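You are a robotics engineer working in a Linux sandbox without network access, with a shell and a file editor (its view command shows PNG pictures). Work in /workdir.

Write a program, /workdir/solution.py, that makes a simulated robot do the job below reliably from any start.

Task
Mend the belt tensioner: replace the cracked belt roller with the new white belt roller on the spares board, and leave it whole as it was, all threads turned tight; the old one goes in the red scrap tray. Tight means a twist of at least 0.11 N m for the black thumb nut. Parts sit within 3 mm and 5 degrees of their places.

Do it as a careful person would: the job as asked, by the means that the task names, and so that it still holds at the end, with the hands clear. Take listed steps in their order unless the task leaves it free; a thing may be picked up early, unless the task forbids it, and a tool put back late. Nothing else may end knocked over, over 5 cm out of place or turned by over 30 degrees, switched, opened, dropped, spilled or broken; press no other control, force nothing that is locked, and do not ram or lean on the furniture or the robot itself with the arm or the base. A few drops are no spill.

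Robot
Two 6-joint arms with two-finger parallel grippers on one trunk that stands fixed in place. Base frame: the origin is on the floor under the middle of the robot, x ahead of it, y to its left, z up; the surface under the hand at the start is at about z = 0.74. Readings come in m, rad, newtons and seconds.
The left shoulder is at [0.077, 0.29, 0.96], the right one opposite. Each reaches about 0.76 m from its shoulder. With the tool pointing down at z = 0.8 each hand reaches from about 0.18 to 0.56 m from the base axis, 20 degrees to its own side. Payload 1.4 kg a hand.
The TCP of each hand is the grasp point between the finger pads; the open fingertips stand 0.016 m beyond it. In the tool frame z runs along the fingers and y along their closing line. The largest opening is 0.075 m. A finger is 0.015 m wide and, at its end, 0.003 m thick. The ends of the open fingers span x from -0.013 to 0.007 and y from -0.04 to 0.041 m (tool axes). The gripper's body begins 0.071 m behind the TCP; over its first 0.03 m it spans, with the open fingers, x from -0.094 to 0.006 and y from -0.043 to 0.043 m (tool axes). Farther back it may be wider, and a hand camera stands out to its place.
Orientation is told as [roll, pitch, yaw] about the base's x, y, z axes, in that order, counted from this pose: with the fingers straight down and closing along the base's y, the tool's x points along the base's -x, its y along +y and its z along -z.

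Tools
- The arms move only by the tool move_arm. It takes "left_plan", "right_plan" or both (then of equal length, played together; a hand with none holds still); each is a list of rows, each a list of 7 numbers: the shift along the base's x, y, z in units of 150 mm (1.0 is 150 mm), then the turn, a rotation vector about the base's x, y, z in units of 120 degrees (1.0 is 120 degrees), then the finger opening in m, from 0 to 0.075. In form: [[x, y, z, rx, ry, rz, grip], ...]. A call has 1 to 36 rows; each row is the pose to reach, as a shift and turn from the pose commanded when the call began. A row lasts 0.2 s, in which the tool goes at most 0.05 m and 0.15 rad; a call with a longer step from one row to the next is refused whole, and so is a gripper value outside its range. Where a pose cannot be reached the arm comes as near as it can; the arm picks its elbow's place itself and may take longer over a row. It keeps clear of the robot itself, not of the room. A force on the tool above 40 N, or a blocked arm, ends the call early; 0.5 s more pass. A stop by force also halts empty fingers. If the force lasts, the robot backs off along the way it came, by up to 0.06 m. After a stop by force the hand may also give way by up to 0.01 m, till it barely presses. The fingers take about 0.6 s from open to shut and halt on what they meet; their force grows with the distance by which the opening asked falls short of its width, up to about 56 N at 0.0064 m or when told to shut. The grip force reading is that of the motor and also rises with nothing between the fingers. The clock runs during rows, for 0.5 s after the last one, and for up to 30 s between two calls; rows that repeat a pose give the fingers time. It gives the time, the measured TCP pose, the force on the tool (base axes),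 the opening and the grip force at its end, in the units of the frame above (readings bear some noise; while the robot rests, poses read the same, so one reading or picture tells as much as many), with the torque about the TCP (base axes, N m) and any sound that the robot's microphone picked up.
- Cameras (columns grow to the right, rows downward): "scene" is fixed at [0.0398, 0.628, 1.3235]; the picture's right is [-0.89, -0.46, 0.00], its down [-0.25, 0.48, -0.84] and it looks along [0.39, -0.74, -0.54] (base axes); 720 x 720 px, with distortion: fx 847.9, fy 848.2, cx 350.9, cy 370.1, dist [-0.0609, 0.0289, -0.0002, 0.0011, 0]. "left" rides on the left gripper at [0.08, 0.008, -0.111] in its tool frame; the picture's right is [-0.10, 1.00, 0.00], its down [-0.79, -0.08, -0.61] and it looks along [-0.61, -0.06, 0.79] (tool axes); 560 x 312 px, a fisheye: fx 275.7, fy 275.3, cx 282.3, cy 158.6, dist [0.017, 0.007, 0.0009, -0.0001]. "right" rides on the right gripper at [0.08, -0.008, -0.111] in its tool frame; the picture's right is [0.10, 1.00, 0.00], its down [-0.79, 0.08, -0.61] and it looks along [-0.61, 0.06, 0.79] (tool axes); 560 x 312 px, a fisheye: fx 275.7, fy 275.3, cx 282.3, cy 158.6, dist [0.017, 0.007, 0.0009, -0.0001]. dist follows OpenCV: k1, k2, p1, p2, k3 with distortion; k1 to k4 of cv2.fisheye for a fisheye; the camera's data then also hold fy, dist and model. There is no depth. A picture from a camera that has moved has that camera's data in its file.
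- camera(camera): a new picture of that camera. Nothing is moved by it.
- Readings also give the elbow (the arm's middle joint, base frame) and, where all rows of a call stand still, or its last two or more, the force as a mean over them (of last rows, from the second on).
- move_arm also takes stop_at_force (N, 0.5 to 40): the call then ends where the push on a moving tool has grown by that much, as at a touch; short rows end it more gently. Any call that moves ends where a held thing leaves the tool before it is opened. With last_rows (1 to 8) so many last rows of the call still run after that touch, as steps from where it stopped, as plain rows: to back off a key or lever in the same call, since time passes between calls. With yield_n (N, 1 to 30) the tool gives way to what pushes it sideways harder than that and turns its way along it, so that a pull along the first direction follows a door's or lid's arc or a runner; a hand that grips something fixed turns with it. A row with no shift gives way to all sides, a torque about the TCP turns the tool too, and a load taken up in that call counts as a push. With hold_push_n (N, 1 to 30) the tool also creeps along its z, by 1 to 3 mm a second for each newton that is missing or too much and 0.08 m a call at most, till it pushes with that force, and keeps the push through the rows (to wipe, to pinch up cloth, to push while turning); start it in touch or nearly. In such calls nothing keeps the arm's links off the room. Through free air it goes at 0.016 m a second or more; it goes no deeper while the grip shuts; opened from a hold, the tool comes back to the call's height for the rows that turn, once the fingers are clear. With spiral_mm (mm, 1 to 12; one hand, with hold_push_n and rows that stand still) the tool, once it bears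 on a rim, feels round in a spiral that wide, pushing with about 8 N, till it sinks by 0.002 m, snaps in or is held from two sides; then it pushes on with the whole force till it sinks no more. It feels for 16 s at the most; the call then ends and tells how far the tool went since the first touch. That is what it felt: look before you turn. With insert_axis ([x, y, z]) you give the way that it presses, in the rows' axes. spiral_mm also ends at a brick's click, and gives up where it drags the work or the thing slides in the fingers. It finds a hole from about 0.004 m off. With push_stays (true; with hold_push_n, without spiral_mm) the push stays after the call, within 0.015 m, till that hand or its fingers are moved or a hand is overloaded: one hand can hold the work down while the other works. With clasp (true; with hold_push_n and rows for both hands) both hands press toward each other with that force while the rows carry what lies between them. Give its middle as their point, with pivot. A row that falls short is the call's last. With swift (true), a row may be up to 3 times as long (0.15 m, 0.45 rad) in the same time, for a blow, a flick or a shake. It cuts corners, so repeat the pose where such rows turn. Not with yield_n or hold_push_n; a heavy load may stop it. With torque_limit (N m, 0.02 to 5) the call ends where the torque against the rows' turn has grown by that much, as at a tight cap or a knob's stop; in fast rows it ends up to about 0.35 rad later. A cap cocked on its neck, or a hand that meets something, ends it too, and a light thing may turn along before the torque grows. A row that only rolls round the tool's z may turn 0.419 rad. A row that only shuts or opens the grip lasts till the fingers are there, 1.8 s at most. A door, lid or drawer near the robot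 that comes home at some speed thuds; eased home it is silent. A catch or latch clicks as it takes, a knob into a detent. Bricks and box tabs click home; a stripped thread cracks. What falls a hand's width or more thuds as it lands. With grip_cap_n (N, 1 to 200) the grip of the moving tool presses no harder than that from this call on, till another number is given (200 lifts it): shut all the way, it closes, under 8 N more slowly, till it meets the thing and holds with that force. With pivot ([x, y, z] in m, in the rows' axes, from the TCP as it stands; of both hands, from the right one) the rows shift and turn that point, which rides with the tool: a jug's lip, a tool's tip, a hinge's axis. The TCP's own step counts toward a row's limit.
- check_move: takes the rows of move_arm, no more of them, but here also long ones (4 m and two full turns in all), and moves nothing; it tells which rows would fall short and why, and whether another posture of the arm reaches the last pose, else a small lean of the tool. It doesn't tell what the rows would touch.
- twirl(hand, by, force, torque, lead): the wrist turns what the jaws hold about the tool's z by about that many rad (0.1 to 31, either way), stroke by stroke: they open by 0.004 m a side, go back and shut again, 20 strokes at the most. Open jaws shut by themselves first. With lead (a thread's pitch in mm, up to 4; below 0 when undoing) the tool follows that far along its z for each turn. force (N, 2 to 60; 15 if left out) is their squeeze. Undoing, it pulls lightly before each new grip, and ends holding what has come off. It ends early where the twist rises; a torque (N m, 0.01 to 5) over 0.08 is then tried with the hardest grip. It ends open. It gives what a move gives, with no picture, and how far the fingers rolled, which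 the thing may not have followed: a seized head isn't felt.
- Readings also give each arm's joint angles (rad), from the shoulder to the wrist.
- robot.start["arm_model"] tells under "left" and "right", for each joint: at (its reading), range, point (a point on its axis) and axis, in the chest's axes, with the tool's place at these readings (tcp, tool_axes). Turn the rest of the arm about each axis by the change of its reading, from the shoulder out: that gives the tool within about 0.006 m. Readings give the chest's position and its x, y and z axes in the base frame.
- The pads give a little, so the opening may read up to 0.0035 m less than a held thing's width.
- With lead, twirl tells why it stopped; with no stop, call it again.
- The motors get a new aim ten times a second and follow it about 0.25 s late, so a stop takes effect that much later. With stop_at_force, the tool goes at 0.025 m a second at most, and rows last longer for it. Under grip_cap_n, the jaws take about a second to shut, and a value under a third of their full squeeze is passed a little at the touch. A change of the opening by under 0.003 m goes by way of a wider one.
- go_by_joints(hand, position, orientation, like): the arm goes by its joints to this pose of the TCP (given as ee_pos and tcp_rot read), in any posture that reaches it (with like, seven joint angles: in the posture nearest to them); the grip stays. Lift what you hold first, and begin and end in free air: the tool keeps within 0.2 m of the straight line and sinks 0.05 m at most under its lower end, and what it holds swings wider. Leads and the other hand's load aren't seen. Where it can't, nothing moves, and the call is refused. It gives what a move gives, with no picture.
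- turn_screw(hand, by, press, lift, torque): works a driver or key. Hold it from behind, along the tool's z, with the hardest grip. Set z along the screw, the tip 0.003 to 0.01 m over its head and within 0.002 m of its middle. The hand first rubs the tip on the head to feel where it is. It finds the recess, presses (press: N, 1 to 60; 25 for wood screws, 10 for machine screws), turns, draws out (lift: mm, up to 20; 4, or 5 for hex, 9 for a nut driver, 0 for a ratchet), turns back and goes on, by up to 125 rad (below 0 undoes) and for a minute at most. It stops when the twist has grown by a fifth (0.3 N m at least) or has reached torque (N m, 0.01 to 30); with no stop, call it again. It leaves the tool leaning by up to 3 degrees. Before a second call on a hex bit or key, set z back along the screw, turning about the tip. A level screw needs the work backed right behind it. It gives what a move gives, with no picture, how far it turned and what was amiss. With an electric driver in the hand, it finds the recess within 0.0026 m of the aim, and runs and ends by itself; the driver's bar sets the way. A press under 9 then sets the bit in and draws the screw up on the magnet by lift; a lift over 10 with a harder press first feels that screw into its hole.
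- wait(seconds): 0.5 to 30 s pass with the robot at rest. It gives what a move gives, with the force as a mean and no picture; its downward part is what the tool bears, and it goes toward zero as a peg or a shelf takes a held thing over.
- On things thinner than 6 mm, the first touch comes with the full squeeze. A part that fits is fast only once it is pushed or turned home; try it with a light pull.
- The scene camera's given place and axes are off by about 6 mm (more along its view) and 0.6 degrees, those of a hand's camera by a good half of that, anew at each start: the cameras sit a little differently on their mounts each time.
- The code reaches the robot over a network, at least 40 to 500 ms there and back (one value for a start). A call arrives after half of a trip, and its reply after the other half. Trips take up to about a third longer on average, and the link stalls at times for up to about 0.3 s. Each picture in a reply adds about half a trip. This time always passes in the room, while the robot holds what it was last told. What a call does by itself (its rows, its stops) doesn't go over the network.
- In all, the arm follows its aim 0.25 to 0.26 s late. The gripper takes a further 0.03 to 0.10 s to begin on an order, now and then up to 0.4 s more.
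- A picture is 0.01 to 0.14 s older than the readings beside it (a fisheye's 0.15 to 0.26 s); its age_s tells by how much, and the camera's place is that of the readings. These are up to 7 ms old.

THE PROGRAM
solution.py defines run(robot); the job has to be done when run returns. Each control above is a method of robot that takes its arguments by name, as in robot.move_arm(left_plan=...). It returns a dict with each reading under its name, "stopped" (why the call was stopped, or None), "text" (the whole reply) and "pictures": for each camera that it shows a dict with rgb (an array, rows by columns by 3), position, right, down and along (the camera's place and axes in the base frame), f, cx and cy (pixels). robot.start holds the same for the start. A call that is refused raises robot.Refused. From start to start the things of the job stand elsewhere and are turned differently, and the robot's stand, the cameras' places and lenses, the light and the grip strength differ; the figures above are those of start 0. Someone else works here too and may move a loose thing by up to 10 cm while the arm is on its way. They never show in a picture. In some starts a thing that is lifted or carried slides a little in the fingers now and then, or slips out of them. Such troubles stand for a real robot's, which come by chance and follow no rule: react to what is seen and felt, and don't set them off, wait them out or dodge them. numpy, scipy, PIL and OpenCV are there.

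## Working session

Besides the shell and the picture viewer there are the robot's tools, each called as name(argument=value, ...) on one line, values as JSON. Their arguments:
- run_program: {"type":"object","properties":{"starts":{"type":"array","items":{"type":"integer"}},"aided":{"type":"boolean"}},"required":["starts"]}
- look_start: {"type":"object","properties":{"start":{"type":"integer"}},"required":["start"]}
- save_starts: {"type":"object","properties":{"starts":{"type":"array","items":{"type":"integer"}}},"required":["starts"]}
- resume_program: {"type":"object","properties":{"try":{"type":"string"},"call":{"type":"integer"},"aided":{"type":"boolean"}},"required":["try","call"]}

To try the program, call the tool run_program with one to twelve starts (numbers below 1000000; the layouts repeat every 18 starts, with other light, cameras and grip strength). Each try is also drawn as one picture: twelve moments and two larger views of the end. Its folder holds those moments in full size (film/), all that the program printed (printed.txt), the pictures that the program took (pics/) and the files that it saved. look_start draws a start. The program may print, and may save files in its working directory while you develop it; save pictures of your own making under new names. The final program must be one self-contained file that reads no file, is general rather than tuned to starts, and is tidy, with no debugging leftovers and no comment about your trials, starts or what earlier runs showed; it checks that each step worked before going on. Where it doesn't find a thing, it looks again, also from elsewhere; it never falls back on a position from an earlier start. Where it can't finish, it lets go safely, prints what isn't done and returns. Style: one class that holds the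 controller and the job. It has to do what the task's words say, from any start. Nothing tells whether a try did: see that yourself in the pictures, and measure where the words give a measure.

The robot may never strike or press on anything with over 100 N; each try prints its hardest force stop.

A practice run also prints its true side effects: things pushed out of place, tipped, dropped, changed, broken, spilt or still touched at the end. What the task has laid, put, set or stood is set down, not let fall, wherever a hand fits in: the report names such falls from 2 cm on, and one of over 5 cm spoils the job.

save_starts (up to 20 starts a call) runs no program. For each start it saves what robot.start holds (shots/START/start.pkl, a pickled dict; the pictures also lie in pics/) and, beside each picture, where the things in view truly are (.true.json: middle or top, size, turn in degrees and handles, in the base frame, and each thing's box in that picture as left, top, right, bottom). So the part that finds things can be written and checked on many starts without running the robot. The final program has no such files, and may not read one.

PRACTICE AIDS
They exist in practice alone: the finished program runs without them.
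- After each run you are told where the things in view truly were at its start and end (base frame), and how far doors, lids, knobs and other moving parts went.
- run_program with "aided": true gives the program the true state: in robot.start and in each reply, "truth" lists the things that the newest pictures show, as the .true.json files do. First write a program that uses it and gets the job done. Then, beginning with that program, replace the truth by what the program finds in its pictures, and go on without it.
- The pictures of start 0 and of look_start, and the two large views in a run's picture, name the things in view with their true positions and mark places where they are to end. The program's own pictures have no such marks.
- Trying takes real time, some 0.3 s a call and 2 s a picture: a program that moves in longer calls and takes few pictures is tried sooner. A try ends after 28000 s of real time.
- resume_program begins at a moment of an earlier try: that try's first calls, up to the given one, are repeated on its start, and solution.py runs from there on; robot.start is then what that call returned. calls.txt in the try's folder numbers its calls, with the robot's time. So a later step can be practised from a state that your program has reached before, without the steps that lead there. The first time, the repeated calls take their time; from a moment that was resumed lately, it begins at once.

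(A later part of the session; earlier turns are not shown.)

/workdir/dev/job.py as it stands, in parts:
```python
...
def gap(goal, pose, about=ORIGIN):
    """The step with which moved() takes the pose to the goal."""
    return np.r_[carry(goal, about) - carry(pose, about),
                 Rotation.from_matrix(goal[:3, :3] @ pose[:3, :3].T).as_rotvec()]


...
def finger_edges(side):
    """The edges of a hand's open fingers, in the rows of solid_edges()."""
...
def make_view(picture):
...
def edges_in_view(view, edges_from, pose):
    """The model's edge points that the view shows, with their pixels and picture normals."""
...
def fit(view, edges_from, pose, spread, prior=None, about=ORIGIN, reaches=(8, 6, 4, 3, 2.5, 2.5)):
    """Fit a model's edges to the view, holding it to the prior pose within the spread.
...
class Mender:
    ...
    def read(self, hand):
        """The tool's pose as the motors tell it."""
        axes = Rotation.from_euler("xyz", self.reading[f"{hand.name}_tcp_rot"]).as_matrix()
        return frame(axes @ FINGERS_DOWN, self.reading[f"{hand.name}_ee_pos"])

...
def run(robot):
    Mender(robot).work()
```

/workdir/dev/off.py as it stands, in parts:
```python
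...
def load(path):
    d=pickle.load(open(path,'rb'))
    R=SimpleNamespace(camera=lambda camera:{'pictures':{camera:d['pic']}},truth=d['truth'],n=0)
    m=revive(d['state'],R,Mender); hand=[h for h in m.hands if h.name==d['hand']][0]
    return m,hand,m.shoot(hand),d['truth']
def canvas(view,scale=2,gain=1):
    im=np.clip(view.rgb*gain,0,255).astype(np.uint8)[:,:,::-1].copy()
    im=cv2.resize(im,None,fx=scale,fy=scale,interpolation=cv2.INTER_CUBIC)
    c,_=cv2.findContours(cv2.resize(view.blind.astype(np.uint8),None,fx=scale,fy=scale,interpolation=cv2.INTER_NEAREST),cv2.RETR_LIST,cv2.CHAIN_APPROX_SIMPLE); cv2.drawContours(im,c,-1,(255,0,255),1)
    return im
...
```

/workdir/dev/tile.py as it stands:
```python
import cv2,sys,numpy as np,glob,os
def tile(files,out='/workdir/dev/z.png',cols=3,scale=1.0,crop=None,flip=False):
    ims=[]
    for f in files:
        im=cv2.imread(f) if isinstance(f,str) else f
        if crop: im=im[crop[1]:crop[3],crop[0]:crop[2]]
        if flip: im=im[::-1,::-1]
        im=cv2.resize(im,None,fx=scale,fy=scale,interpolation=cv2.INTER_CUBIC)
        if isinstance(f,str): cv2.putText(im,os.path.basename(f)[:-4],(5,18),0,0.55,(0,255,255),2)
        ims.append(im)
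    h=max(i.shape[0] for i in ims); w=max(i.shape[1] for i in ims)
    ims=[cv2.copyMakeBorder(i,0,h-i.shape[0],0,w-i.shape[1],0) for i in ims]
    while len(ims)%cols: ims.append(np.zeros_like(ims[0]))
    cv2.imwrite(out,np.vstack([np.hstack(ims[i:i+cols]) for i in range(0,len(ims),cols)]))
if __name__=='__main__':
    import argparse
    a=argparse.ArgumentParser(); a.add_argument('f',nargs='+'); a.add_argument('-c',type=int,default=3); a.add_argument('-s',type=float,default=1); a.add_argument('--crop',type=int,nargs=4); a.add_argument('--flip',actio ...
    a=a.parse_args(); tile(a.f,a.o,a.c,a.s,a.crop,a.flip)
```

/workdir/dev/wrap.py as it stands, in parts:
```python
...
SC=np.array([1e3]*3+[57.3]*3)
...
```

run_program(starts=[360202,564071,139891,810032,48939,954034,254557,719985,444247,644247,72083,489293], aided=false)

```text
start 360202: the program ran to its end; ended at 942 s after 361 calls; force stops 0; side effects: none; picture: runs/024_start360202/film.png
truly, at the start (base frame, m): tensioner base middle [0.519, 0.056, 0.776], turned -104.0 degrees; white belt roller middle [0.529, 0.093, 0.793], turned -104.0 degrees; white belt roller middle [0.44, -0.206, 0.75], turned 158.0 degrees; black thumb nut middle [0.529, 0.093, 0.812], turned -104.0 degrees; black thumb nut middle [0.51, 0.019, 0.812], turned -104.0 degrees; cracked belt roller middle [0.51, 0.019, 0.793], turned -104.0 degrees; red scrap tray top [0.454, 0.263, 0.744], turned 66.0 degrees; spares board middle [0.458, -0.111, 0.747], turned -88.0 degrees; red scrap tray middle [0.454, 0.263, 0.755], turned -114.0 degrees
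truly, at the end (base frame, m): tensioner base middle [0.52, 0.055, 0.776], turned -104.0 degrees; white belt roller middle [0.529, 0.092, 0.793], turned -103.0 degrees; white belt roller middle [0.511, 0.018, 0.793], turned 120.0 degrees; black thumb nut middle [0.529, 0.092, 0.812], turned -104.0 degrees; black thumb nut middle [0.511, 0.018, 0.812], turned 5.0 degrees; cracked belt roller middle [0.452, 0.263, 0.754], turned -4.0 degrees; red scrap tray top [0.454, 0.263, 0.744], turned 66.0 degrees; red scrap tray middle [0.454, 0.263, 0.755], turned -114.0 degrees; spares board middle [0.458, -0.111, 0.747], turned -88.0 degrees

start 564071: the program ran to its end; ended at 867 s after 383 calls; force stops 0; side effects: none; picture: runs/024_start564071/film.png
truly, at the start (base frame, m): tensioner base middle [0.46, 0.049, 0.776], turned -44.0 degrees; white belt roller middle [0.433, 0.075, 0.793], turned -44.0 degrees; white belt roller middle [0.485, -0.174, 0.759], turned 91.0 degrees; black thumb nut middle [0.433, 0.075, 0.812], turned -44.0 degrees; black thumb nut middle [0.488, 0.022, 0.812], turned -44.0 degrees; cracked belt roller middle [0.488, 0.022, 0.793], turned -44.0 degrees; red scrap tray top [0.471, 0.259, 0.744], turned 108.0 degrees; red scrap tray middle [0.471, 0.259, 0.755], turned -72.0 degrees; spares board middle [0.482, -0.135, 0.747], turned -126.0 degrees
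truly, at the end (base frame, m): tensioner base middle [0.461, 0.048, 0.776], turned -44.0 degrees; white belt roller middle [0.433, 0.074, 0.793], turned -44.0 degrees; white belt roller middle [0.488, 0.022, 0.793], turned -22.0 degrees; black thumb nut middle [0.433, 0.074, 0.812], turned -44.0 degrees; black thumb nut middle [0.488, 0.022, 0.812], turned 30.0 degrees; cracked belt roller middle [0.472, 0.26, 0.754], turned -71.0 degrees; red scrap tray top [0.471, 0.259, 0.744], turned 108.0 degrees; red scrap tray middle [0.471, 0.259, 0.755], turned -72.0 degrees; spares board middle [0.482, -0.135, 0.747], turned -126.0 degrees
Setback: the white roller was not found.
Setback: the left arm was stopped.
Setback: the left arm was stopped.

start 139891: the program ran to its end; ended at 813 s after 337 calls; force stops 0; side effects: none; picture: runs/024_start139891/film.png
truly, at the start (base frame, m): tensioner base middle [0.328, -0.009, 0.776], turned -82.0 degrees; white belt roller middle [0.322, 0.028, 0.793], turned -82.0 degrees; white belt roller middle [0.46, -0.055, 0.75], turned 59.0 degrees; black thumb nut middle [0.322, 0.028, 0.812], turned -82.0 degrees; black thumb nut middle [0.333, -0.047, 0.812], turned -82.0 degrees; cracked belt roller middle [0.333, -0.047, 0.793], turned -82.0 degrees; red scrap tray top [0.448, 0.171, 0.744], turned -83.0 degrees; spares board middle [0.366, -0.199, 0.747], turned -100.0 degrees; red scrap tray middle [0.448, 0.171, 0.755], turned 97.0 degrees; belt tensioner leaflet middle [0.704, 0.015, 0.873], turned -77.0 degrees
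truly, at the end (base frame, m): tensioner base middle [0.328, -0.01, 0.776], turned -82.0 degrees; white belt roller middle [0.323, 0.028, 0.793], turned -82.0 degrees; white belt roller middle [0.333, -0.047, 0.793], turned 110.0 degrees; black thumb nut middle [0.323, 0.028, 0.812], turned -82.0 degrees; black thumb nut middle [0.333, -0.047, 0.812], turned -39.0 degrees; cracked belt roller middle [0.449, 0.171, 0.754], turned -9.0 degrees; red scrap tray top [0.448, 0.171, 0.744], turned -83.0 degrees; spares board middle [0.366, -0.199, 0.747], turned -100.0 degrees; red scrap tray middle [0.448, 0.171, 0.755], turned 97.0 degrees; orange t-shirt middle [0.603, 0.543, 0.788], its own corners (two of the hem, then the upper outer ends) [[0.697, 0.551, 0.748], [0.592, 0.524, 0.746], [0.683, 0.672, 0.756], [0.672, 0.483, 0.745]], the middle of its top edge [0.492, 0.575, 0.748], 12% lying open

start 810032: the program ran to its end; ended at 794 s after 341 calls; force stops 0; side effects: none; picture: runs/024_start810032/film.png
truly, at the start (base frame, m): tensioner base middle [0.47, 0.056, 0.776], turned -48.0 degrees; white belt roller middle [0.445, 0.084, 0.793], turned -48.0 degrees; white belt roller middle [0.38, -0.1, 0.75], turned -158.0 degrees; black thumb nut middle [0.445, 0.084, 0.812], turned -48.0 degrees; black thumb nut middle [0.496, 0.028, 0.812], turned -48.0 degrees; cracked belt roller middle [0.496, 0.028, 0.793], turned -48.0 degrees; red scrap tray top [0.478, 0.268, 0.744], turned 107.0 degrees; red scrap tray middle [0.478, 0.268, 0.755], turned -73.0 degrees; spares board middle [0.521, -0.113, 0.747], turned -93.0 degrees
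truly, at the end (base frame, m): tensioner base middle [0.471, 0.055, 0.776], turned -47.0 degrees; white belt roller middle [0.445, 0.083, 0.793], turned -47.0 degrees; white belt roller middle [0.496, 0.027, 0.793], turned -9.0 degrees; black thumb nut middle [0.445, 0.083, 0.812], turned -47.0 degrees; black thumb nut middle [0.497, 0.027, 0.812], turned -32.0 degrees; cracked belt roller middle [0.478, 0.27, 0.754], turned -160.0 degrees; red scrap tray top [0.478, 0.268, 0.744], turned 107.0 degrees; red scrap tray middle [0.478, 0.268, 0.755], turned -73.0 degrees; spares board middle [0.521, -0.113, 0.747], turned -93.0 degrees

start 48939: the program ran to its end; ended at 842 s after 359 calls; force stops 0; side effects: none; picture: runs/024_start48939/film.png
truly, at the start (base frame, m): tensioner base middle [0.4, -0.039, 0.776], turned -80.0 degrees; white belt roller middle [0.393, -0.001, 0.793], turned -80.0 degrees; white belt roller middle [0.482, -0.205, 0.755], turned -131.0 degrees; black thumb nut middle [0.393, -0.001, 0.812], turned -80.0 degrees; black thumb nut middle [0.406, -0.076, 0.812], turned -80.0 degrees; cracked belt roller middle [0.406, -0.076, 0.793], turned -80.0 degrees; red scrap tray top [0.434, 0.161, 0.744], turned 110.0 degrees; red scrap tray middle [0.434, 0.161, 0.755], turned -70.0 degrees; spares board middle [0.415, -0.215, 0.747], turned -90.0 degrees; belt tensioner leaflet middle [0.663, -0.074, 0.873], turned -91.0 degrees
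truly, at the end (base frame, m): tensioner base middle [0.401, -0.039, 0.776], turned -79.0 degrees; white belt roller middle [0.394, -0.002, 0.793], turned -79.0 degrees; white belt roller middle [0.408, -0.077, 0.793], turned -66.0 degrees; black thumb nut middle [0.394, -0.002, 0.812], turned -79.0 degrees; black thumb nut middle [0.408, -0.077, 0.812], turned -61.0 degrees; cracked belt roller middle [0.435, 0.158, 0.754], turned -32.0 degrees; red scrap tray top [0.434, 0.161, 0.744], turned 110.0 degrees; spares board middle [0.415, -0.215, 0.747], turned -90.0 degrees; red scrap tray middle [0.434, 0.161, 0.755], turned -70.0 degrees; orange t-shirt middle [0.603, 0.493, 0.788], its own corners (two of the hem, then the upper outer ends) [[0.697, 0.501, 0.748], [0.592, 0.474, 0.746], [0.683, 0.622, 0.756], [0.672, 0.433, 0.745]], the middle of its top edge [0.492, 0.525, 0.748], 12% lying open
Setback: the white roller is not where it was.

start 954034: the program ran to its end; ended at 771 s after 335 calls; force stops 0; side effects: none; picture: runs/024_start954034/film.png
truly, at the start (base frame, m): tensioner base middle [0.389, 0.056, 0.776], turned -94.0 degrees; white belt roller middle [0.392, 0.094, 0.793], turned -94.0 degrees; white belt roller middle [0.483, 0.014, 0.75], turned 166.0 degrees; black thumb nut middle [0.392, 0.094, 0.812], turned -94.0 degrees; black thumb nut middle [0.387, 0.018, 0.812], turned -94.0 degrees; cracked belt roller middle [0.387, 0.018, 0.793], turned -94.0 degrees; red scrap tray top [0.455, 0.254, 0.744], turned 68.0 degrees; red scrap tray middle [0.455, 0.254, 0.755], turned -112.0 degrees; spares board middle [0.504, -0.162, 0.747], turned -60.0 degrees
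truly, at the end (base frame, m): tensioner base middle [0.39, 0.056, 0.776], turned -93.0 degrees; white belt roller middle [0.392, 0.094, 0.793], turned -93.0 degrees; white belt roller middle [0.388, 0.018, 0.793], turned -166.0 degrees; black thumb nut middle [0.392, 0.094, 0.812], turned -93.0 degrees; black thumb nut middle [0.388, 0.018, 0.812], turned -100.0 degrees; cracked belt roller middle [0.456, 0.254, 0.754], turned -22.0 degrees; red scrap tray top [0.455, 0.254, 0.744], turned 68.0 degrees; red scrap tray middle [0.455, 0.254, 0.755], turned -112.0 degrees; spares board middle [0.504, -0.162, 0.747], turned -60.0 degrees

start 254557: the program ran to its end; ended at 764 s after 330 calls; force stops 0; side effects: none; picture: runs/024_start254557/film.png
truly, at the start (base frame, m): tensioner base middle [0.343, -0.093, 0.776], turned -80.0 degrees; white belt roller middle [0.336, -0.055, 0.793], turned -80.0 degrees; white belt roller middle [0.327, -0.386, 0.75], turned 12.0 degrees; black thumb nut middle [0.336, -0.055, 0.812], turned -80.0 degrees; black thumb nut middle [0.35, -0.13, 0.812], turned -80.0 degrees; cracked belt roller middle [0.35, -0.13, 0.793], turned -80.0 degrees; red scrap tray top [0.311, 0.115, 0.744], turned 101.0 degrees; spares board middle [0.335, -0.262, 0.747], turned -90.0 degrees; red scrap tray middle [0.311, 0.115, 0.755], turned -79.0 degrees; belt tensioner leaflet middle [0.622, -0.059, 0.873], turned -84.0 degrees
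truly, at the end (base frame, m): tensioner base middle [0.344, -0.094, 0.776], turned -79.0 degrees; white belt roller middle [0.337, -0.056, 0.793], turned -79.0 degrees; white belt roller middle [0.351, -0.131, 0.793], turned 161.0 degrees; black thumb nut middle [0.337, -0.056, 0.812], turned -79.0 degrees; black thumb nut middle [0.351, -0.131, 0.812], turned -58.0 degrees; cracked belt roller middle [0.31, 0.116, 0.754], turned -10.0 degrees; red scrap tray top [0.311, 0.115, 0.744], turned 101.0 degrees; spares board middle [0.335, -0.262, 0.747], turned -90.0 degrees; orange t-shirt middle [0.553, 0.442, 0.788], its own corners (two of the hem, then the upper outer ends) [[0.647, 0.451, 0.748], [0.543, 0.423, 0.746], [0.634, 0.571, 0.756], [0.622, 0.383, 0.745]], the middle of its top edge [0.443, 0.475, 0.748], 12% lying open; red scrap tray middle [0.311, 0.115, 0.755], turned -79.0 degrees

start 719985: the program ran to its end; ended at 776 s after 331 calls; force stops 0; side effects: none; picture: runs/024_start719985/film.png
truly, at the start (base frame, m): tensioner base middle [0.347, 0.003, 0.776], turned -63.0 degrees; white belt roller middle [0.33, 0.037, 0.793], turned -63.0 degrees; white belt roller middle [0.474, -0.005, 0.75], turned -125.0 degrees; black thumb nut middle [0.33, 0.037, 0.812], turned -63.0 degrees; black thumb nut middle [0.365, -0.031, 0.812], turned -63.0 degrees; cracked belt roller middle [0.365, -0.031, 0.793], turned -63.0 degrees; red scrap tray top [0.403, 0.227, 0.744], turned 88.0 degrees; red scrap tray middle [0.403, 0.227, 0.755], turned -92.0 degrees; spares board middle [0.32, -0.191, 0.747], turned -113.0 degrees; belt tensioner leaflet middle [0.623, 0.028, 0.873], turned -90.0 degrees; orange t-shirt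 middle [0.553, 0.542, 0.788], its own corners (two of the hem, then the upper outer ends) [[0.647, 0.551, 0.748], [0.543, 0.523, 0.746], [0.634, 0.671, 0.756], [0.622, 0.483, 0.745]], the middle of its top edge [0.443, 0.575, 0.748], 12% lying open
truly, at the end (base frame, m): tensioner base middle [0.347, 0.003, 0.776], turned -63.0 degrees; white belt roller middle [0.33, 0.036, 0.793], turned -63.0 degrees; white belt roller middle [0.365, -0.031, 0.793], turned -100.0 degrees; black thumb nut middle [0.33, 0.037, 0.812], turned -63.0 degrees; black thumb nut middle [0.365, -0.031, 0.812], turned -28.0 degrees; cracked belt roller middle [0.402, 0.227, 0.754], turned -10.0 degrees; red scrap tray top [0.403, 0.227, 0.744], turned 88.0 degrees; spares board middle [0.32, -0.191, 0.747], turned -113.0 degrees; red scrap tray middle [0.403, 0.227, 0.755], turned -92.0 degrees; orange t-shirt middle [0.553, 0.542, 0.788], its own corners (two of the hem, then the upper outer ends) [[0.647, 0.551, 0.748], [0.543, 0.523, 0.746], [0.634, 0.671, 0.756], [0.622, 0.483, 0.745]], the middle of its top edge [0.443, 0.575, 0.748], 12% lying open

start 444247: the program ran to its end; ended at 993 s after 442 calls; force stops 0; side effects: none; picture: runs/024_start444247/film.png
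truly, at the start (base frame, m): tensioner base middle [0.387, -0.039, 0.776], turned -86.0 degrees; white belt roller middle [0.384, -0.001, 0.793], turned -86.0 degrees; white belt roller middle [0.323, -0.279, 0.759], turned -33.0 degrees; black thumb nut middle [0.384, -0.001, 0.812], turned -86.0 degrees; black thumb nut middle [0.389, -0.077, 0.812], turned -86.0 degrees; cracked belt roller middle [0.389, -0.077, 0.793], turned -86.0 degrees; red scrap tray top [0.403, 0.144, 0.744], turned 66.0 degrees; red scrap tray middle [0.403, 0.144, 0.755], turned -114.0 degrees; spares board middle [0.342, -0.25, 0.747], turned -85.0 degrees; belt tensioner leaflet middle [0.637, -0.025, 0.873], turned -103.0 degrees
truly, at the end (base frame, m): tensioner base middle [0.387, -0.04, 0.776], turned -86.0 degrees; white belt roller middle [0.385, -0.002, 0.793], turned -86.0 degrees; white belt roller middle [0.39, -0.078, 0.793], turned -24.0 degrees; black thumb nut middle [0.385, -0.002, 0.812], turned -86.0 degrees; black thumb nut middle [0.39, -0.078, 0.812], turned -46.0 degrees; cracked belt roller middle [0.404, 0.143, 0.754], turned -37.0 degrees; red scrap tray top [0.403, 0.144, 0.744], turned 66.0 degrees; spares board middle [0.342, -0.25, 0.747], turned -85.0 degrees; red scrap tray middle [0.403, 0.144, 0.755], turned -114.0 degrees; orange t-shirt middle [0.553, 0.492, 0.788], its own corners (two of the hem, then the upper outer ends) [[0.647, 0.501, 0.748], [0.543, 0.473, 0.746], [0.634, 0.621, 0.756], [0.622, 0.433, 0.745]], the middle of its top edge [0.443, 0.525, 0.748], 12% lying open
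Setback: the right camera does not show its fingers.
Setback: the right camera does not show its fingers.
Setback: the right camera does not show its fingers.
Setback: the right camera does not show its fingers.
Setback: the right camera does not show its fingers.

start 644247: the program ran to its end; ended at 750 s after 327 calls; force stops 0; side effects: none; picture: runs/024_start644247/film.png
truly, at the start (base frame, m): tensioner base middle [0.479, -0.006, 0.776], turned -81.0 degrees; white belt roller middle [0.473, 0.032, 0.793], turned -81.0 degrees; white belt roller middle [0.348, -0.251, 0.75], turned 39.0 degrees; black thumb nut middle [0.473, 0.032, 0.812], turned -81.0 degrees; black thumb nut middle [0.485, -0.043, 0.812], turned -81.0 degrees; cracked belt roller middle [0.485, -0.043, 0.793], turned -81.0 degrees; red scrap tray top [0.422, 0.213, 0.744], turned 122.0 degrees; spares board middle [0.465, -0.165, 0.747], turned -90.0 degrees; red scrap tray middle [0.422, 0.213, 0.755], turned -58.0 degrees
truly, at the end (base frame, m): tensioner base middle [0.48, -0.006, 0.776], turned -80.0 degrees; white belt roller middle [0.473, 0.031, 0.793], turned -80.0 degrees; white belt roller middle [0.486, -0.043, 0.793], turned 44.0 degrees; black thumb nut middle [0.473, 0.031, 0.812], turned -80.0 degrees; black thumb nut middle [0.486, -0.043, 0.812], turned -65.0 degrees; cracked belt roller middle [0.421, 0.213, 0.754], turned -31.0 degrees; red scrap tray top [0.422, 0.213, 0.744], turned 122.0 degrees; red scrap tray middle [0.422, 0.213, 0.755], turned -58.0 degrees; spares board middle [0.465, -0.165, 0.747], turned -90.0 degrees

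start 72083: the program ran to its end; ended at 818 s after 333 calls; force stops 0; side effects: none; picture: runs/024_start72083/film.png
truly, at the start (base frame, m): tensioner base middle [0.337, 0.055, 0.776], turned -105.0 degrees; white belt roller middle [0.347, 0.092, 0.793], turned -105.0 degrees; white belt roller middle [0.455, 0.102, 0.75], turned 58.0 degrees; black thumb nut middle [0.347, 0.092, 0.812], turned -105.0 degrees; black thumb nut middle [0.328, 0.018, 0.812], turned -105.0 degrees; cracked belt roller middle [0.328, 0.018, 0.793], turned -105.0 degrees; red scrap tray top [0.385, 0.244, 0.744], turned 115.0 degrees; red scrap tray middle [0.385, 0.244, 0.755], turned -65.0 degrees; spares board middle [0.415, -0.164, 0.747], turned -88.0 degrees; belt tensioner leaflet middle [0.702, -0.005, 0.873], turned -89.0 degrees
truly, at the end (base frame, m): tensioner base middle [0.338, 0.055, 0.776], turned -104.0 degrees; white belt roller middle [0.347, 0.091, 0.793], turned -104.0 degrees; white belt roller middle [0.328, 0.018, 0.793], turned 19.0 degrees; black thumb nut middle [0.347, 0.091, 0.812], turned -104.0 degrees; black thumb nut middle [0.328, 0.018, 0.812], turned -105.0 degrees; cracked belt roller middle [0.389, 0.243, 0.754], turned -27.0 degrees; red scrap tray top [0.385, 0.244, 0.744], turned 115.0 degrees; red scrap tray middle [0.385, 0.244, 0.755], turned -65.0 degrees; spares board middle [0.415, -0.164, 0.747], turned -88.0 degrees; orange t-shirt middle [0.603, 0.593, 0.788], its own corners (two of the hem, then the upper outer ends) [[0.697, 0.601, 0.748], [0.592, 0.574, 0.746], [0.683, 0.722, 0.756], [0.672, 0.533, 0.745]], the middle of its top edge [0.492, 0.625, 0.748], 12% lying open

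start 489293: the program ran to its end; ended at 827 s after 360 calls; force stops 0; side effects: none; picture: runs/024_start489293/film.png
truly, at the start (base frame, m): tensioner base middle [0.37, -0.049, 0.776], turned -105.0 degrees; white belt roller middle [0.38, -0.012, 0.793], turned -105.0 degrees; white belt roller middle [0.343, -0.256, 0.759], turned 21.0 degrees; black thumb nut middle [0.38, -0.012, 0.812], turned -105.0 degrees; black thumb nut middle [0.361, -0.086, 0.812], turned -105.0 degrees; cracked belt roller middle [0.361, -0.086, 0.793], turned -105.0 degrees; red scrap tray top [0.301, 0.155, 0.744], turned 68.0 degrees; spares board middle [0.38, -0.247, 0.747], turned -94.0 degrees; red scrap tray middle [0.301, 0.155, 0.755], turned -112.0 degrees; belt tensioner leaflet middle [0.611, -0.126, 0.873], turned -101.0 degrees
truly, at the end (base frame, m): tensioner base middle [0.37, -0.049, 0.776], turned -105.0 degrees; white belt roller middle [0.38, -0.013, 0.793], turned -105.0 degrees; white belt roller middle [0.361, -0.086, 0.793], turned 10.0 degrees; black thumb nut middle [0.38, -0.012, 0.812], turned -105.0 degrees; black thumb nut middle [0.361, -0.086, 0.812], turned -56.0 degrees; cracked belt roller middle [0.303, 0.153, 0.754], turned -83.0 degrees; red scrap tray top [0.301, 0.155, 0.744], turned 68.0 degrees; spares board middle [0.38, -0.247, 0.747], turned -94.0 degrees; red scrap tray middle [0.301, 0.155, 0.755], turned -112.0 degrees; orange t-shirt middle [0.553, 0.492, 0.788], its own corners (two of the hem, then the upper outer ends) [[0.647, 0.501, 0.748], [0.543, 0.473, 0.746], [0.634, 0.621, 0.756], [0.622, 0.433, 0.745]], the middle of its top edge [0.443, 0.525, 0.748], 12% lying open; belt tensioner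 leaflet middle [0.611, -0.126, 0.873], turned -101.0 degrees
Setback: the white roller is not where it was.
```

```bash
cd /workdir; ls runs/024_start444247 runs/024_start444247/pics | head -40; ls runs/024_start444247/pics | wc -l; sed -n 1,40p runs/024_start444247/calls.txt | cut -c1-220
```

```text
runs/024_start444247:
calls.txt
film
film.png
pics
printed.txt
solution.py

runs/024_start444247/pics:
000_left.json
000_left.png
000_right.json
000_right.png
000_scene.json
000_scene.png
004_left.json
004_left.png
006_left.json
006_left.png
009_left.json
009_left.png
011_left.json
011_left.png
014_left.json
014_left.png
018_right.json
018_right.png
020_right.json
020_right.png
023_right.json
023_right.png
025_right.json
025_right.png
028_right.json
028_right.png
032_left.json
032_left.png
034_left.json
034_left.png
037_left.json
302
1 3.2 s move_arm
2 5.7 s move_arm
3 5.8 s camera
4 8.3 s move_arm
5 8.5 s camera
6 12.2 s move_arm
7 12.4 s camera
8 15.3 s move_arm
9 15.5 s camera
10 18.8 s move_arm
11 18.9 s camera
12 23.2 s move_arm
13 26.5 s move_arm
14 26.6 s camera
15 29.2 s move_arm
16 29.3 s camera
17 33.0 s move_arm
18 33.2 s camera
19 36.1 s move_arm
20 36.2 s camera
21 39.6 s move_arm
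22 39.8 s camera
23 44.0 s move_arm
24 47.2 s move_arm
25 47.4 s camera
26 49.9 s move_arm
27 50.0 s camera
28 53.8 s move_arm
29 53.9 s camera
30 56.8 s move_arm
31 57.0 s camera
32 60.3 s move_arm
33 60.5 s camera
34 64.6 s move_arm
35 67.9 s move_arm
36 68.0 s camera
37 70.5 s move_arm
38 70.7 s camera
39 74.4 s move_arm
40 74.5 s camera
```

```bash
cd /workdir; sed -n 1,110p runs/024_start564071/calls.txt | cut -c1-200; cat dev/wrap.py; cat dev/sv.py
```

```text
1 4.0 s move_arm
2 6.0 s move_arm
3 6.1 s camera
4 8.5 s move_arm
5 8.6 s camera
6 12.2 s move_arm
7 12.3 s camera
8 15.2 s move_arm
9 15.2 s camera
10 18.5 s move_arm
11 18.5 s camera
12 22.8 s move_arm
13 25.9 s move_arm
14 26.0 s camera
15 28.5 s move_arm
16 28.5 s camera
17 32.2 s move_arm
18 32.3 s camera
19 35.1 s move_arm
20 35.2 s camera
21 38.4 s move_arm
22 38.5 s camera
23 48.3 s move_arm
24 52.3 s move_arm
25 52.3 s camera
26 55.0 s move_arm
27 55.1 s camera
28 71.0 s move_arm
29 71.0 s camera
30 73.2 s move_arm
31 73.3 s camera
32 75.4 s move_arm
33 75.5 s camera
34 77.7 s move_arm
35 77.8 s camera
36 79.3 s move_arm
37 83.8 s move_arm
38 84.7 s move_arm
39 89.8 s move_arm
40 89.8 s camera
41 91.8 s move_arm
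42 96.2 s move_arm
43 97.2 s move_arm
44 102.2 s move_arm
45 102.3 s camera
46 104.1 s move_arm
47 108.5 s move_arm
48 109.5 s move_arm
49 114.5 s move_arm
50 114.5 s camera
51 116.3 s move_arm
52 120.8 s move_arm
53 121.8 s move_arm
54 126.8 s move_arm
55 126.9 s camera
56 128.8 s move_arm
57 133.2 s move_arm
58 134.2 s move_arm
59 139.3 s move_arm
60 139.3 s camera
61 141.1 s move_arm
62 145.5 s move_arm
63 146.5 s move_arm
64 151.5 s move_arm
65 151.6 s camera
66 153.3 s move_arm
67 157.8 s move_arm
68 158.8 s move_arm
69 163.8 s move_arm
70 163.8 s camera
71 165.8 s move_arm
72 170.3 s move_arm
73 171.3 s move_arm
74 176.3 s move_arm
75 176.4 s camera
76 178.0 s move_arm
77 182.4 s move_arm
78 183.4 s move_arm
79 188.4 s move_arm
80 188.5 s camera
81 190.2 s move_arm
82 194.6 s move_arm
83 195.6 s move_arm
84 200.6 s move_arm
85 200.7 s camera
86 202.5 s move_arm
87 206.9 s move_arm
88 207.9 s move_arm
89 212.9 s move_arm
90 213.0 s camera
91 214.6 s move_arm
92 219.0 s move_arm
93 220.0 s move_arm
94 225.0 s move_arm
95 225.1 s camera
96 226.8 s move_arm
97 231.3 s move_arm
98 232.2 s move_arm
99 237.2 s move_arm
100 237.3 s camera
101 239.1 s move_arm
102 243.5 s move_arm
103 244.5 s move_arm
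104 249.5 s move_arm
105 249.6 s camera
106 251.4 s move_arm
107 255.8 s move_arm
108 256.8 s move_arm
109 261.8 s move_arm
110 261.9 s camera
"""Development wrapper: logs every call and compares with the truth."""
import sys,os,pickle,time,traceback; sys.path.insert(0,'/workdir/dev')
import job; from job import *
np.set_printoptions(suppress=True,linewidth=220,precision=1)
OUT=open('log.txt','a'); T0=time.time()
def log(*a): print(*a,file=OUT,flush=True)
SC=np.array([1e3]*3+[57.3]*3)
NAMES={NUT:'black thumb nut',NEW_ROLLER:'white belt roller',OLD_ROLLER:'cracked belt roller',TRAY:'red scrap tray',BOARD:'spares board',TENSIONER:'tensioner base'}
MID={NUT:.008,NEW_ROLLER:.01,OLD_ROLLER:.01,TRAY:.015,BOARD:.0075}
class Proxy:
    def __init__(s,r,n=0): s._r=r; s.n=n; s.start=r.start; s.Refused=r.Refused; s.truth=None; s.pics=0
    def __getattr__(s,k):
        f=getattr(s._r,k)
        def g(*a,**kw):
            s.n+=1; r=f(*a,**kw)
            if k=='camera': s.truth=r.get('truth'); s.pics+=1; s.pic=r['pictures'][kw['camera']]
            return r
        return g
def state(m):
    d={k:v for k,v in m.__dict__.items() if k not in('robot','dropped','rng')}; d['reading']={k:v for k,v in m.reading.items() if k!='pictures'}; return d
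class Dev(Mender):
    depth=0
    def say(s,*a): log(f'{s.robot.n:4d} {s.reading["time_s"]:6.0f}'+' '*Dev.depth,*a)
    def truth_of(s,thing,near=None):
        T=[t for t in s.robot.truth or [] if t['name']==NAMES[thing] and 'centre' in t]
        if not T: return None
        return min(T,key=lambda t:norm(np.array(t['centre'])-near)) if near is not None else T[0]
    def true_base(s):
        t=s.truth_of(TENSIONER)
        if t: s.tb=frame(turn([0,0,t['yaw']*DEG]),[*t['centre'][:2],t['foot_top_z'][0]])
        return getattr(s,'tb',None)
    def versus(s,thing,pose):
        tb=s.true_base()
        if tb is None: return ''
        p=carry(tb@inv(s.tensioner())@pose,MID[thing]*UP); t=s.truth_of(thing,p)
        return '' if t is None else f"err {(p-t['centre'])*1e3} true rel post {(np.array(t['centre'])-carry(tb,[POST_X,0,MID[thing]]))*1e3} tilt {slant(pose)/DEG:.0f}/{t['tilt']}"
    def shoot(s,hand):
        v=Mender.shoot(s,hand); os.makedirs('v',exist_ok=True)
        pickle.dump(dict(pic=s.robot.pic,hand=hand.name,state=state(s),truth=s.robot.truth),open(f'v/{s.robot.n:04d}.pkl','wb')); return v
    def fix(s,shot,slide):
        before=s.placed(shot).tool; t0=s.tensioner(); r=Mender.fix(s,shot,slide)
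        s.say('fix',r,f'q {LAST[0].quality:.2f}/{LAST[0].count}','tool',gap(s.placed(shot).tool,before)*SC,'base',(gap(s.tensioner(),t0)*SC)[[0,1,2,5]]); return r
    def follow_grip(s,view,part):
        h=view.hand; g=h.grip; Mender.follow_grip(s,view,part); s.say('grip',f'q {LAST[0].quality:.2f}/{LAST[0].count}',gap(LAST[0].pose,g,HOLDS[part].height*UP)*SC)
    def look(s,hand,*a,**k):
        v=Mender.look(s,hand,*a,**k)
        if hand.held: p=s.tool(hand)@hand.grip; s.say('held',hand.held.name,'est rel post',(p[:3,3]-s.on_post(0)[:3,3])*1e3,s.versus(hand.held,p))
        return v
    def locate(s,view,thing,*a,**k):
        try: Mender.locate(s,view,thing,*a,**k)
        finally: s.say('locate',thing.name,f'q {LAST[0].quality:.2f}/{LAST[0].count} z {(s.pose_of(thing)[2,3]-s.table)*1e3:.1f}',s.versus(thing,s.pose_of(thing)))
    def play(s,hand,poses,opening=None,**o):
        r=Mender.play(s,hand,poses,opening,**o); l=s.reading
        extra=[x for x in l['text'].split('\n') if 'since the first' in x or 'sound' in x or 'short' in x]
        s.say('.',hand.name[0],len(poses),{k:v for k,v in o.items() if k!='insert_axis'} or '','at',(carry(s.tool(hand),GRASP_POINT)-s.on_post(0)[:3,3])*1e3,'lag',s.lag(hand)*1e3,'F',l[hand.name+'_contact_force'],'Tz',l[hand.name+'_torque'][2],'w',round(s.width(hand)*1e3,1),l[hand.name+'_grasp_force'],(l['stopped'] or '')[:70],*extra); return r
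LAST=[None]; _fit=job.fit
def fit_(*a,**k): LAST[0]=_fit(*a,**k); return LAST[0]
job.fit=fit_
def short(x):
    if isinstance(x,Thing): return x.name
    if isinstance(x,SimpleNamespace): return getattr(x,'name','view')
    if isinstance(x,np.ndarray) and x.shape==(4,4): return f'<{x[:3,3]*1e3} {min(slant(x),np.pi-slant(x))/DEG:.0f}>'
    if isinstance(x,(list,tuple)): return '['+' '.join(map(short,x[:5]))+']'
    if isinstance(x,float): return f'{x:.3f}'
    return str(x)
def traced(name,ck):
    f=getattr(Mender,name)
    def g(s,*a,**k):
        if ck: pickle.dump((s.robot.n,state(s)),open(f'ck_{s.robot.n:04d}_{name}.pkl','wb'))
        s.say('>'*(1+2*ck),name,*map(short,a)); Dev.depth+=1
        try: r=f(s,*a,**k)
        except Exception as e:
            if not getattr(e,'told',0): s.say('!!!',type(e).__name__,e); e.told=1
            raise
        finally: Dev.depth-=1
        if r is not None: s.say('<',name,short(r))
        if name in('survey','inspect_post'): s.say('STATE',{t.name:round(h*1e3,1) for t,h in s.stack.items()},{t.name:short(p) for t,p in s.places.items()},short(s.tensioner()),round(s.estimate[3]/DEG))
        return r
    setattr(Dev,name,g)
for n in 'survey remove_nut scrap_old_roller fit_new_roller start_nut screw_nut_down'.split(): traced(n,True)
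for n in 'plan_carry plan_strokes free_spot inspect_post approach lift put_down set_aside slip_over_stud comes_off tighten let_go'.split():
    if hasattr(Mender,n): traced(n,False)
def revive(d,robot,cls=Dev):
    """Things are rebuilt from the current module, so old checkpoints stay usable."""
    m=cls.__new__(cls); m.clearance=np.ones(MAP_X.shape); m.__dict__.update(d); m.robot=robot; by={t.name:t for t in NAMES}
    m.stack={by[t.name]:v for t,v in m.stack.items()}; m.places={by[t.name]:v for t,v in m.places.items()}
    for h in m.hands: h.held=h.held and by[h.held.name]; h.__dict__.setdefault('tint',np.array([-.13,.07]))
    return m
def go(robot,ck=None,body=None):
    try:
        if ck:
            d=pickle.load(open(ck,'rb')); n,d=(int(ck[-8:-4]),d['state']) if isinstance(d,dict) else d
            m=revive(d,Proxy(robot,n))
        else: m=Dev(Proxy(robot))
        body(m) if body else m.work()
        m.say('END real',round(time.time()-T0),'cpu',round(time.process_time()))
    except Exception: log(traceback.format_exc()); print(traceback.format_exc()[-300:])
"""Replay a logged survey offline."""
from off import *
def replay(d,first=0,cls=Mender):
    P=sorted(glob.glob(d+'/v/*.pkl')); P=[p for p in P if int(p[-8:-4])>first]
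    D=[pickle.load(open(p,'rb')) for p in P[:12]]
    m=revive(pickle.load(open(f'{d}/ck_{first:04d}_survey.pkl','rb'))[1],None,cls)
    for k,v in Mender(SimpleNamespace(start=pickle.load(open('/workdir/shots/0/start.pkl','rb')))).__dict__.items(): m.__dict__.setdefault(k,v)
    it=iter(D); truth={}
    def shoot(hand):
        x=next(it); m.reading=x['state']['reading']; hand=[h for h in m.hands if h.name==x['hand']][0]
        m.robot=SimpleNamespace(camera=lambda camera:{'pictures':{camera:x['pic']}})
        for t in x['truth']:
            if 'centre' in t and t['centre'][2]<.78: truth[t['name']]=t
        return Mender.shoot(m,hand)
    m.shoot=shoot; m.travel=lambda *a,**k:None
    def view_post():
        s=shoot(None); m.fix(s,10); return altered(m.develop(s),fixed=True)
    m.view_post=view_post
    return m,truth
def err(m,truth,th,pose):
    t=truth['tensioner base']; tb=frame(turn([0,0,t['yaw']*DEG]),[*t['centre'][:2],.74]); T=m.tensioner()
    return ((carry(tb@inv(T)@pose,MID[th]*UP)-truth[NAMES[th]]['centre'])*1e3).round().astype(int)
```

save_starts(starts=[444247,564071])

```text
shots/444247: start.pkl, pics/000_scene.true.json, pics/000_right.true.json, pics/000_left.true.json
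shots/564071: start.pkl, pics/000_scene.true.json, pics/000_right.true.json, pics/000_left.true.json
```

```bash
cd /workdir; cat runs/024_start444247/pics/018_right.json; echo; cat dev/off.py; ls runs/024_start444247/pics | grep right.png | head -40 | tr '\n' ' '
```

```text
{"position": [0.1883, -0.1693, 1.1034], "right": [-0.1059, 0.9944, 0.0035], "down": [0.7918, 0.0822, 0.6052], "along": [0.6015, 0.0669, -0.7961], "f": 275.7, "cx": 282.3, "cy": 158.6, "fy": 275.3, "dist": [0.017, 0.007, 0.0009, -0.0001], "model": "fisheye", "age_s": 0.239}
"""Offline look at logged shots."""
import sys,os,pickle,glob; sys.path.insert(0,'/workdir/dev')
cwd=os.getcwd(); os.chdir('/tmp'); import wrap; os.chdir(cwd)
from wrap import *
from tile import tile
def load(path):
    d=pickle.load(open(path,'rb'))
    R=SimpleNamespace(camera=lambda camera:{'pictures':{camera:d['pic']}},truth=d['truth'],n=0)
    m=revive(d['state'],R,Mender); hand=[h for h in m.hands if h.name==d['hand']][0]
    return m,hand,m.shoot(hand),d['truth']
def canvas(view,scale=2,gain=1):
    im=np.clip(view.rgb*gain,0,255).astype(np.uint8)[:,:,::-1].copy()
    im=cv2.resize(im,None,fx=scale,fy=scale,interpolation=cv2.INTER_CUBIC)
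    c,_=cv2.findContours(cv2.resize(view.blind.astype(np.uint8),None,fx=scale,fy=scale,interpolation=cv2.INTER_NEAREST),cv2.RETR_LIST,cv2.CHAIN_APPROX_SIMPLE); cv2.drawContours(im,c,-1,(255,0,255),1)
    return im
def draw(im,view,thing,pose,col=(0,255,0),scale=2):
    e,uv,n=edges_in_view(view,partial(solid_edges,thing.solids),pose)
    for p in uv: cv2.circle(im,tuple(np.round(((p+.5)*scale-.5)*16).astype(int)),14,col,-1,cv2.LINE_AA,4)
    return im
def show(paths,cols=2,gain=1,scale=2,out='/workdir/dev/z.png',crop=None,final=1):
    ims=[]
    for p in paths:
        m,h,shot,tr=load(p)
        if h.mount is None: im=canvas(shot,scale,gain)
        else:
            v=m.look(h); im=canvas(v,scale,gain); draw(im,v,TENSIONER,m.tensioner(),(0,255,0) if v.fixed else (0,0,255),scale)
            for t in {**m.places,**m.stack}:
                if t is not h.held:
                    try: m.locate(v,t)
                    except Setback: pass
                    draw(im,v,t,m.pose_of(t),(0,255,255),scale)
            if h.held: draw(im,v,h.held,v.tool@h.grip,(255,255,0),scale)
        if crop: im=im[crop[1]*scale:crop[3]*scale,crop[0]*scale:crop[2]*scale].copy()
        cv2.putText(im,p.split('/')[-3]+'/'+p[-8:-4],(5,18),0,0.55,(0,255,255),2); ims.append(im)
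    tile(ims,out,cols,final)
if __name__=='__main__':
    import argparse
    a=argparse.ArgumentParser(); a.add_argument('f',nargs='+'); a.add_argument('-c',type=int,default=2); a.add_argument('-g',type=float,default=1); a.add_argument('-s',type=int,default=2); a.add_argument('-z',type=float,default=1); a.add_argument('--crop',type=int,nargs=4)
    a=a.parse_args(); P=[]
    for f in a.f:
        r,ns=f.split(':'); P+=[f'/workdir/runs/{r.split("/")[0]:0>3}_start{r.split("/")[1]}/v/{int(n):04d}.pkl' for n in ns.split(',')]
    show(P,a.c,a.g,a.s,crop=a.crop,final=a.z)
000_right.png 018_right.png 020_right.png 023_right.png 025_right.png 028_right.png 046_right.png 048_right.png 051_right.png 053_right.png 056_right.png 074_right.png 076_right.png 079_right.png 081_right.png 084_right.png 101_right.png 103_right.png 106_right.png 108_right.png 110_right.png 127_right.png 129_right.png 131_right.png 134_right.png 136_right.png 152_right.png 155_right.png 157_right.png 159_right.png 161_right.png 168_right.png 171_right.png 173_right.png 175_right.png 177_right.png 183_right.png 188_right.png 194_right.png 200_right.png 
```

```bash
cd /workdir; cat > dev/cal.py <<'E'
"""Replay the finger calibration on saved pictures of an unaided run."""
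from off import *
import json
from PIL import Image
def views_of(folder,start,name,numbers=None):
    S=pickle.load(open(f'/workdir/shots/{start}/start.pkl','rb')); m=Mender(SimpleNamespace(start=S)); hand=[h for h in m.hands if h.name==name][0]
    mount=inv(m.read(hand))@make_view(S['pictures'][name]).pose
    P=sorted(glob.glob(f'{folder}/pics/*_{name}.png'))[1:]
    out=[]
    for p in P[:numbers]:
        d=json.load(open(p[:-3]+'json')); d['rgb']=np.array(Image.open(p).convert('RGB')); v=make_view(d); v.pose=mount; v.path=p; out.append(v)
    return hand,out
def overlay(v,hand,pose,col=(0,255,0),im=None,scale=3):
    im=canvas(v,scale) if im is None else im
    e,uv,n=edges_in_view(v,lambda eye:finger_edges(hand.side),pose)
    for p in uv: cv2.circle(im,tuple(np.round(((p+.5)*scale-.5)*16).astype(int)),16,col,-1,cv2.LINE_AA,4)
    return im
if __name__=='__main__':
    hand,V=views_of('/workdir/runs/024_start444247',444247,'right',30); ims=[]
    E=finger_edges(hand.side)
    for v in V:
        s=job.fit(v,lambda eye:E,np.eye(4),np.repeat([0.003,0.004],3),reaches=(12,8,5,3,2.5))
        print(v.path[-13:],round(s.quality,2),s.count,gap(s.pose,np.eye(4))*SC)
        if len(ims)<1 or v is V[-1] or v is V[-3]: ims.append(overlay(v,hand,s.pose,im=overlay(v,hand,np.eye(4),(0,0,255)))[300:])
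    tile(ims,'/workdir/dev/z.png',1,0.7)
E
cd dev; python3 cal.py
```

```text
018_right.png 0.46 96 [ 0.5 -6.2  1.1 -0.   0.   0. ]
020_right.png 0.53 96 [-1.5 -5.2  4.5 -0.   0.1  0.1]
023_right.png 0.5 96 [ 0.6 -6.2  1.  -0.   0.   0. ]
025_right.png 0.5 96 [-2.8 -4.5  6.4  0.   0.   0. ]
028_right.png 0.5 96 [ 0.6 -6.2  1.1 -0.   0.   0. ]
046_right.png 0.49 96 [ 0.3 -6.1  1.3 -0.   0.   0. ]
048_right.png 0.48 96 [-0.1 -5.9  2.  -0.   0.   0. ]
051_right.png 0.5 96 [ 0.5 -6.2  1.2 -0.   0.   0. ]
053_right.png 0.55 96 [-4.9 -3.5  9.9  0.   0.   0. ]
056_right.png 0.5 96 [ 0.6 -6.3  1.  -0.   0.   0. ]
074_right.png 0.49 96 [ 0.4 -6.2  1.2 -0.   0.   0. ]
076_right.png 0.53 96 [-2.  -4.9  5.4 -0.1  0.1  0.1]
079_right.png 0.5 96 [ 0.5 -6.2  1.1 -0.   0.   0. ]
081_right.png 0.53 96 [-1.5 -5.2  4.6 -0.   0.1  0. ]
084_right.png 0.5 96 [ 0.6 -6.2  1.  -0.   0.   0. ]
101_right.png 0.5 96 [ 0.3 -6.1  1.4 -0.   0.   0. ]
103_right.png 0.5 96 [-2.1 -4.9  5.4  0.   0.   0. ]
106_right.png 0.5 96 [ 0.6 -6.2  1.  -0.   0.   0. ]
108_right.png 0.56 96 [-3.5 -4.1  7.9 -0.   0.   0.1]
110_right.png 0.52 96 [ 0.9 -6.4  0.6 -0.   0.   0. ]
127_right.png 0.49 96 [ 0.4 -6.1  1.2 -0.   0.   0. ]
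129_right.png 0.5 96 [-1.2 -5.3  3.9 -0.   0.   0. ]
131_right.png 0.5 96 [ 0.6 -6.2  1.  -0.   0.   0. ]
134_right.png 0.54 96 [-4.  -3.9  8.5  0.   0.   0. ]
136_right.png 0.5 96 [ 0.6 -6.2  1.  -0.   0.   0. ]
152_right.png 0.49 96 [ 0.5 -6.2  1.1 -0.   0.   0. ]
155_right.png 0.49 96 [ 0.3 -6.1  1.6 -0.   0.   0. ]
157_right.png 1.0 96 [ 4.7 -8.4 -6.2  0.1  0.  -0. ]
159_right.png 0.5 96 [-2.3 -4.8  5.4  0.   0.   0. ]
161_right.png 0.52 96 [ 0.8 -6.3  0.6 -0.   0.   0. ]
```

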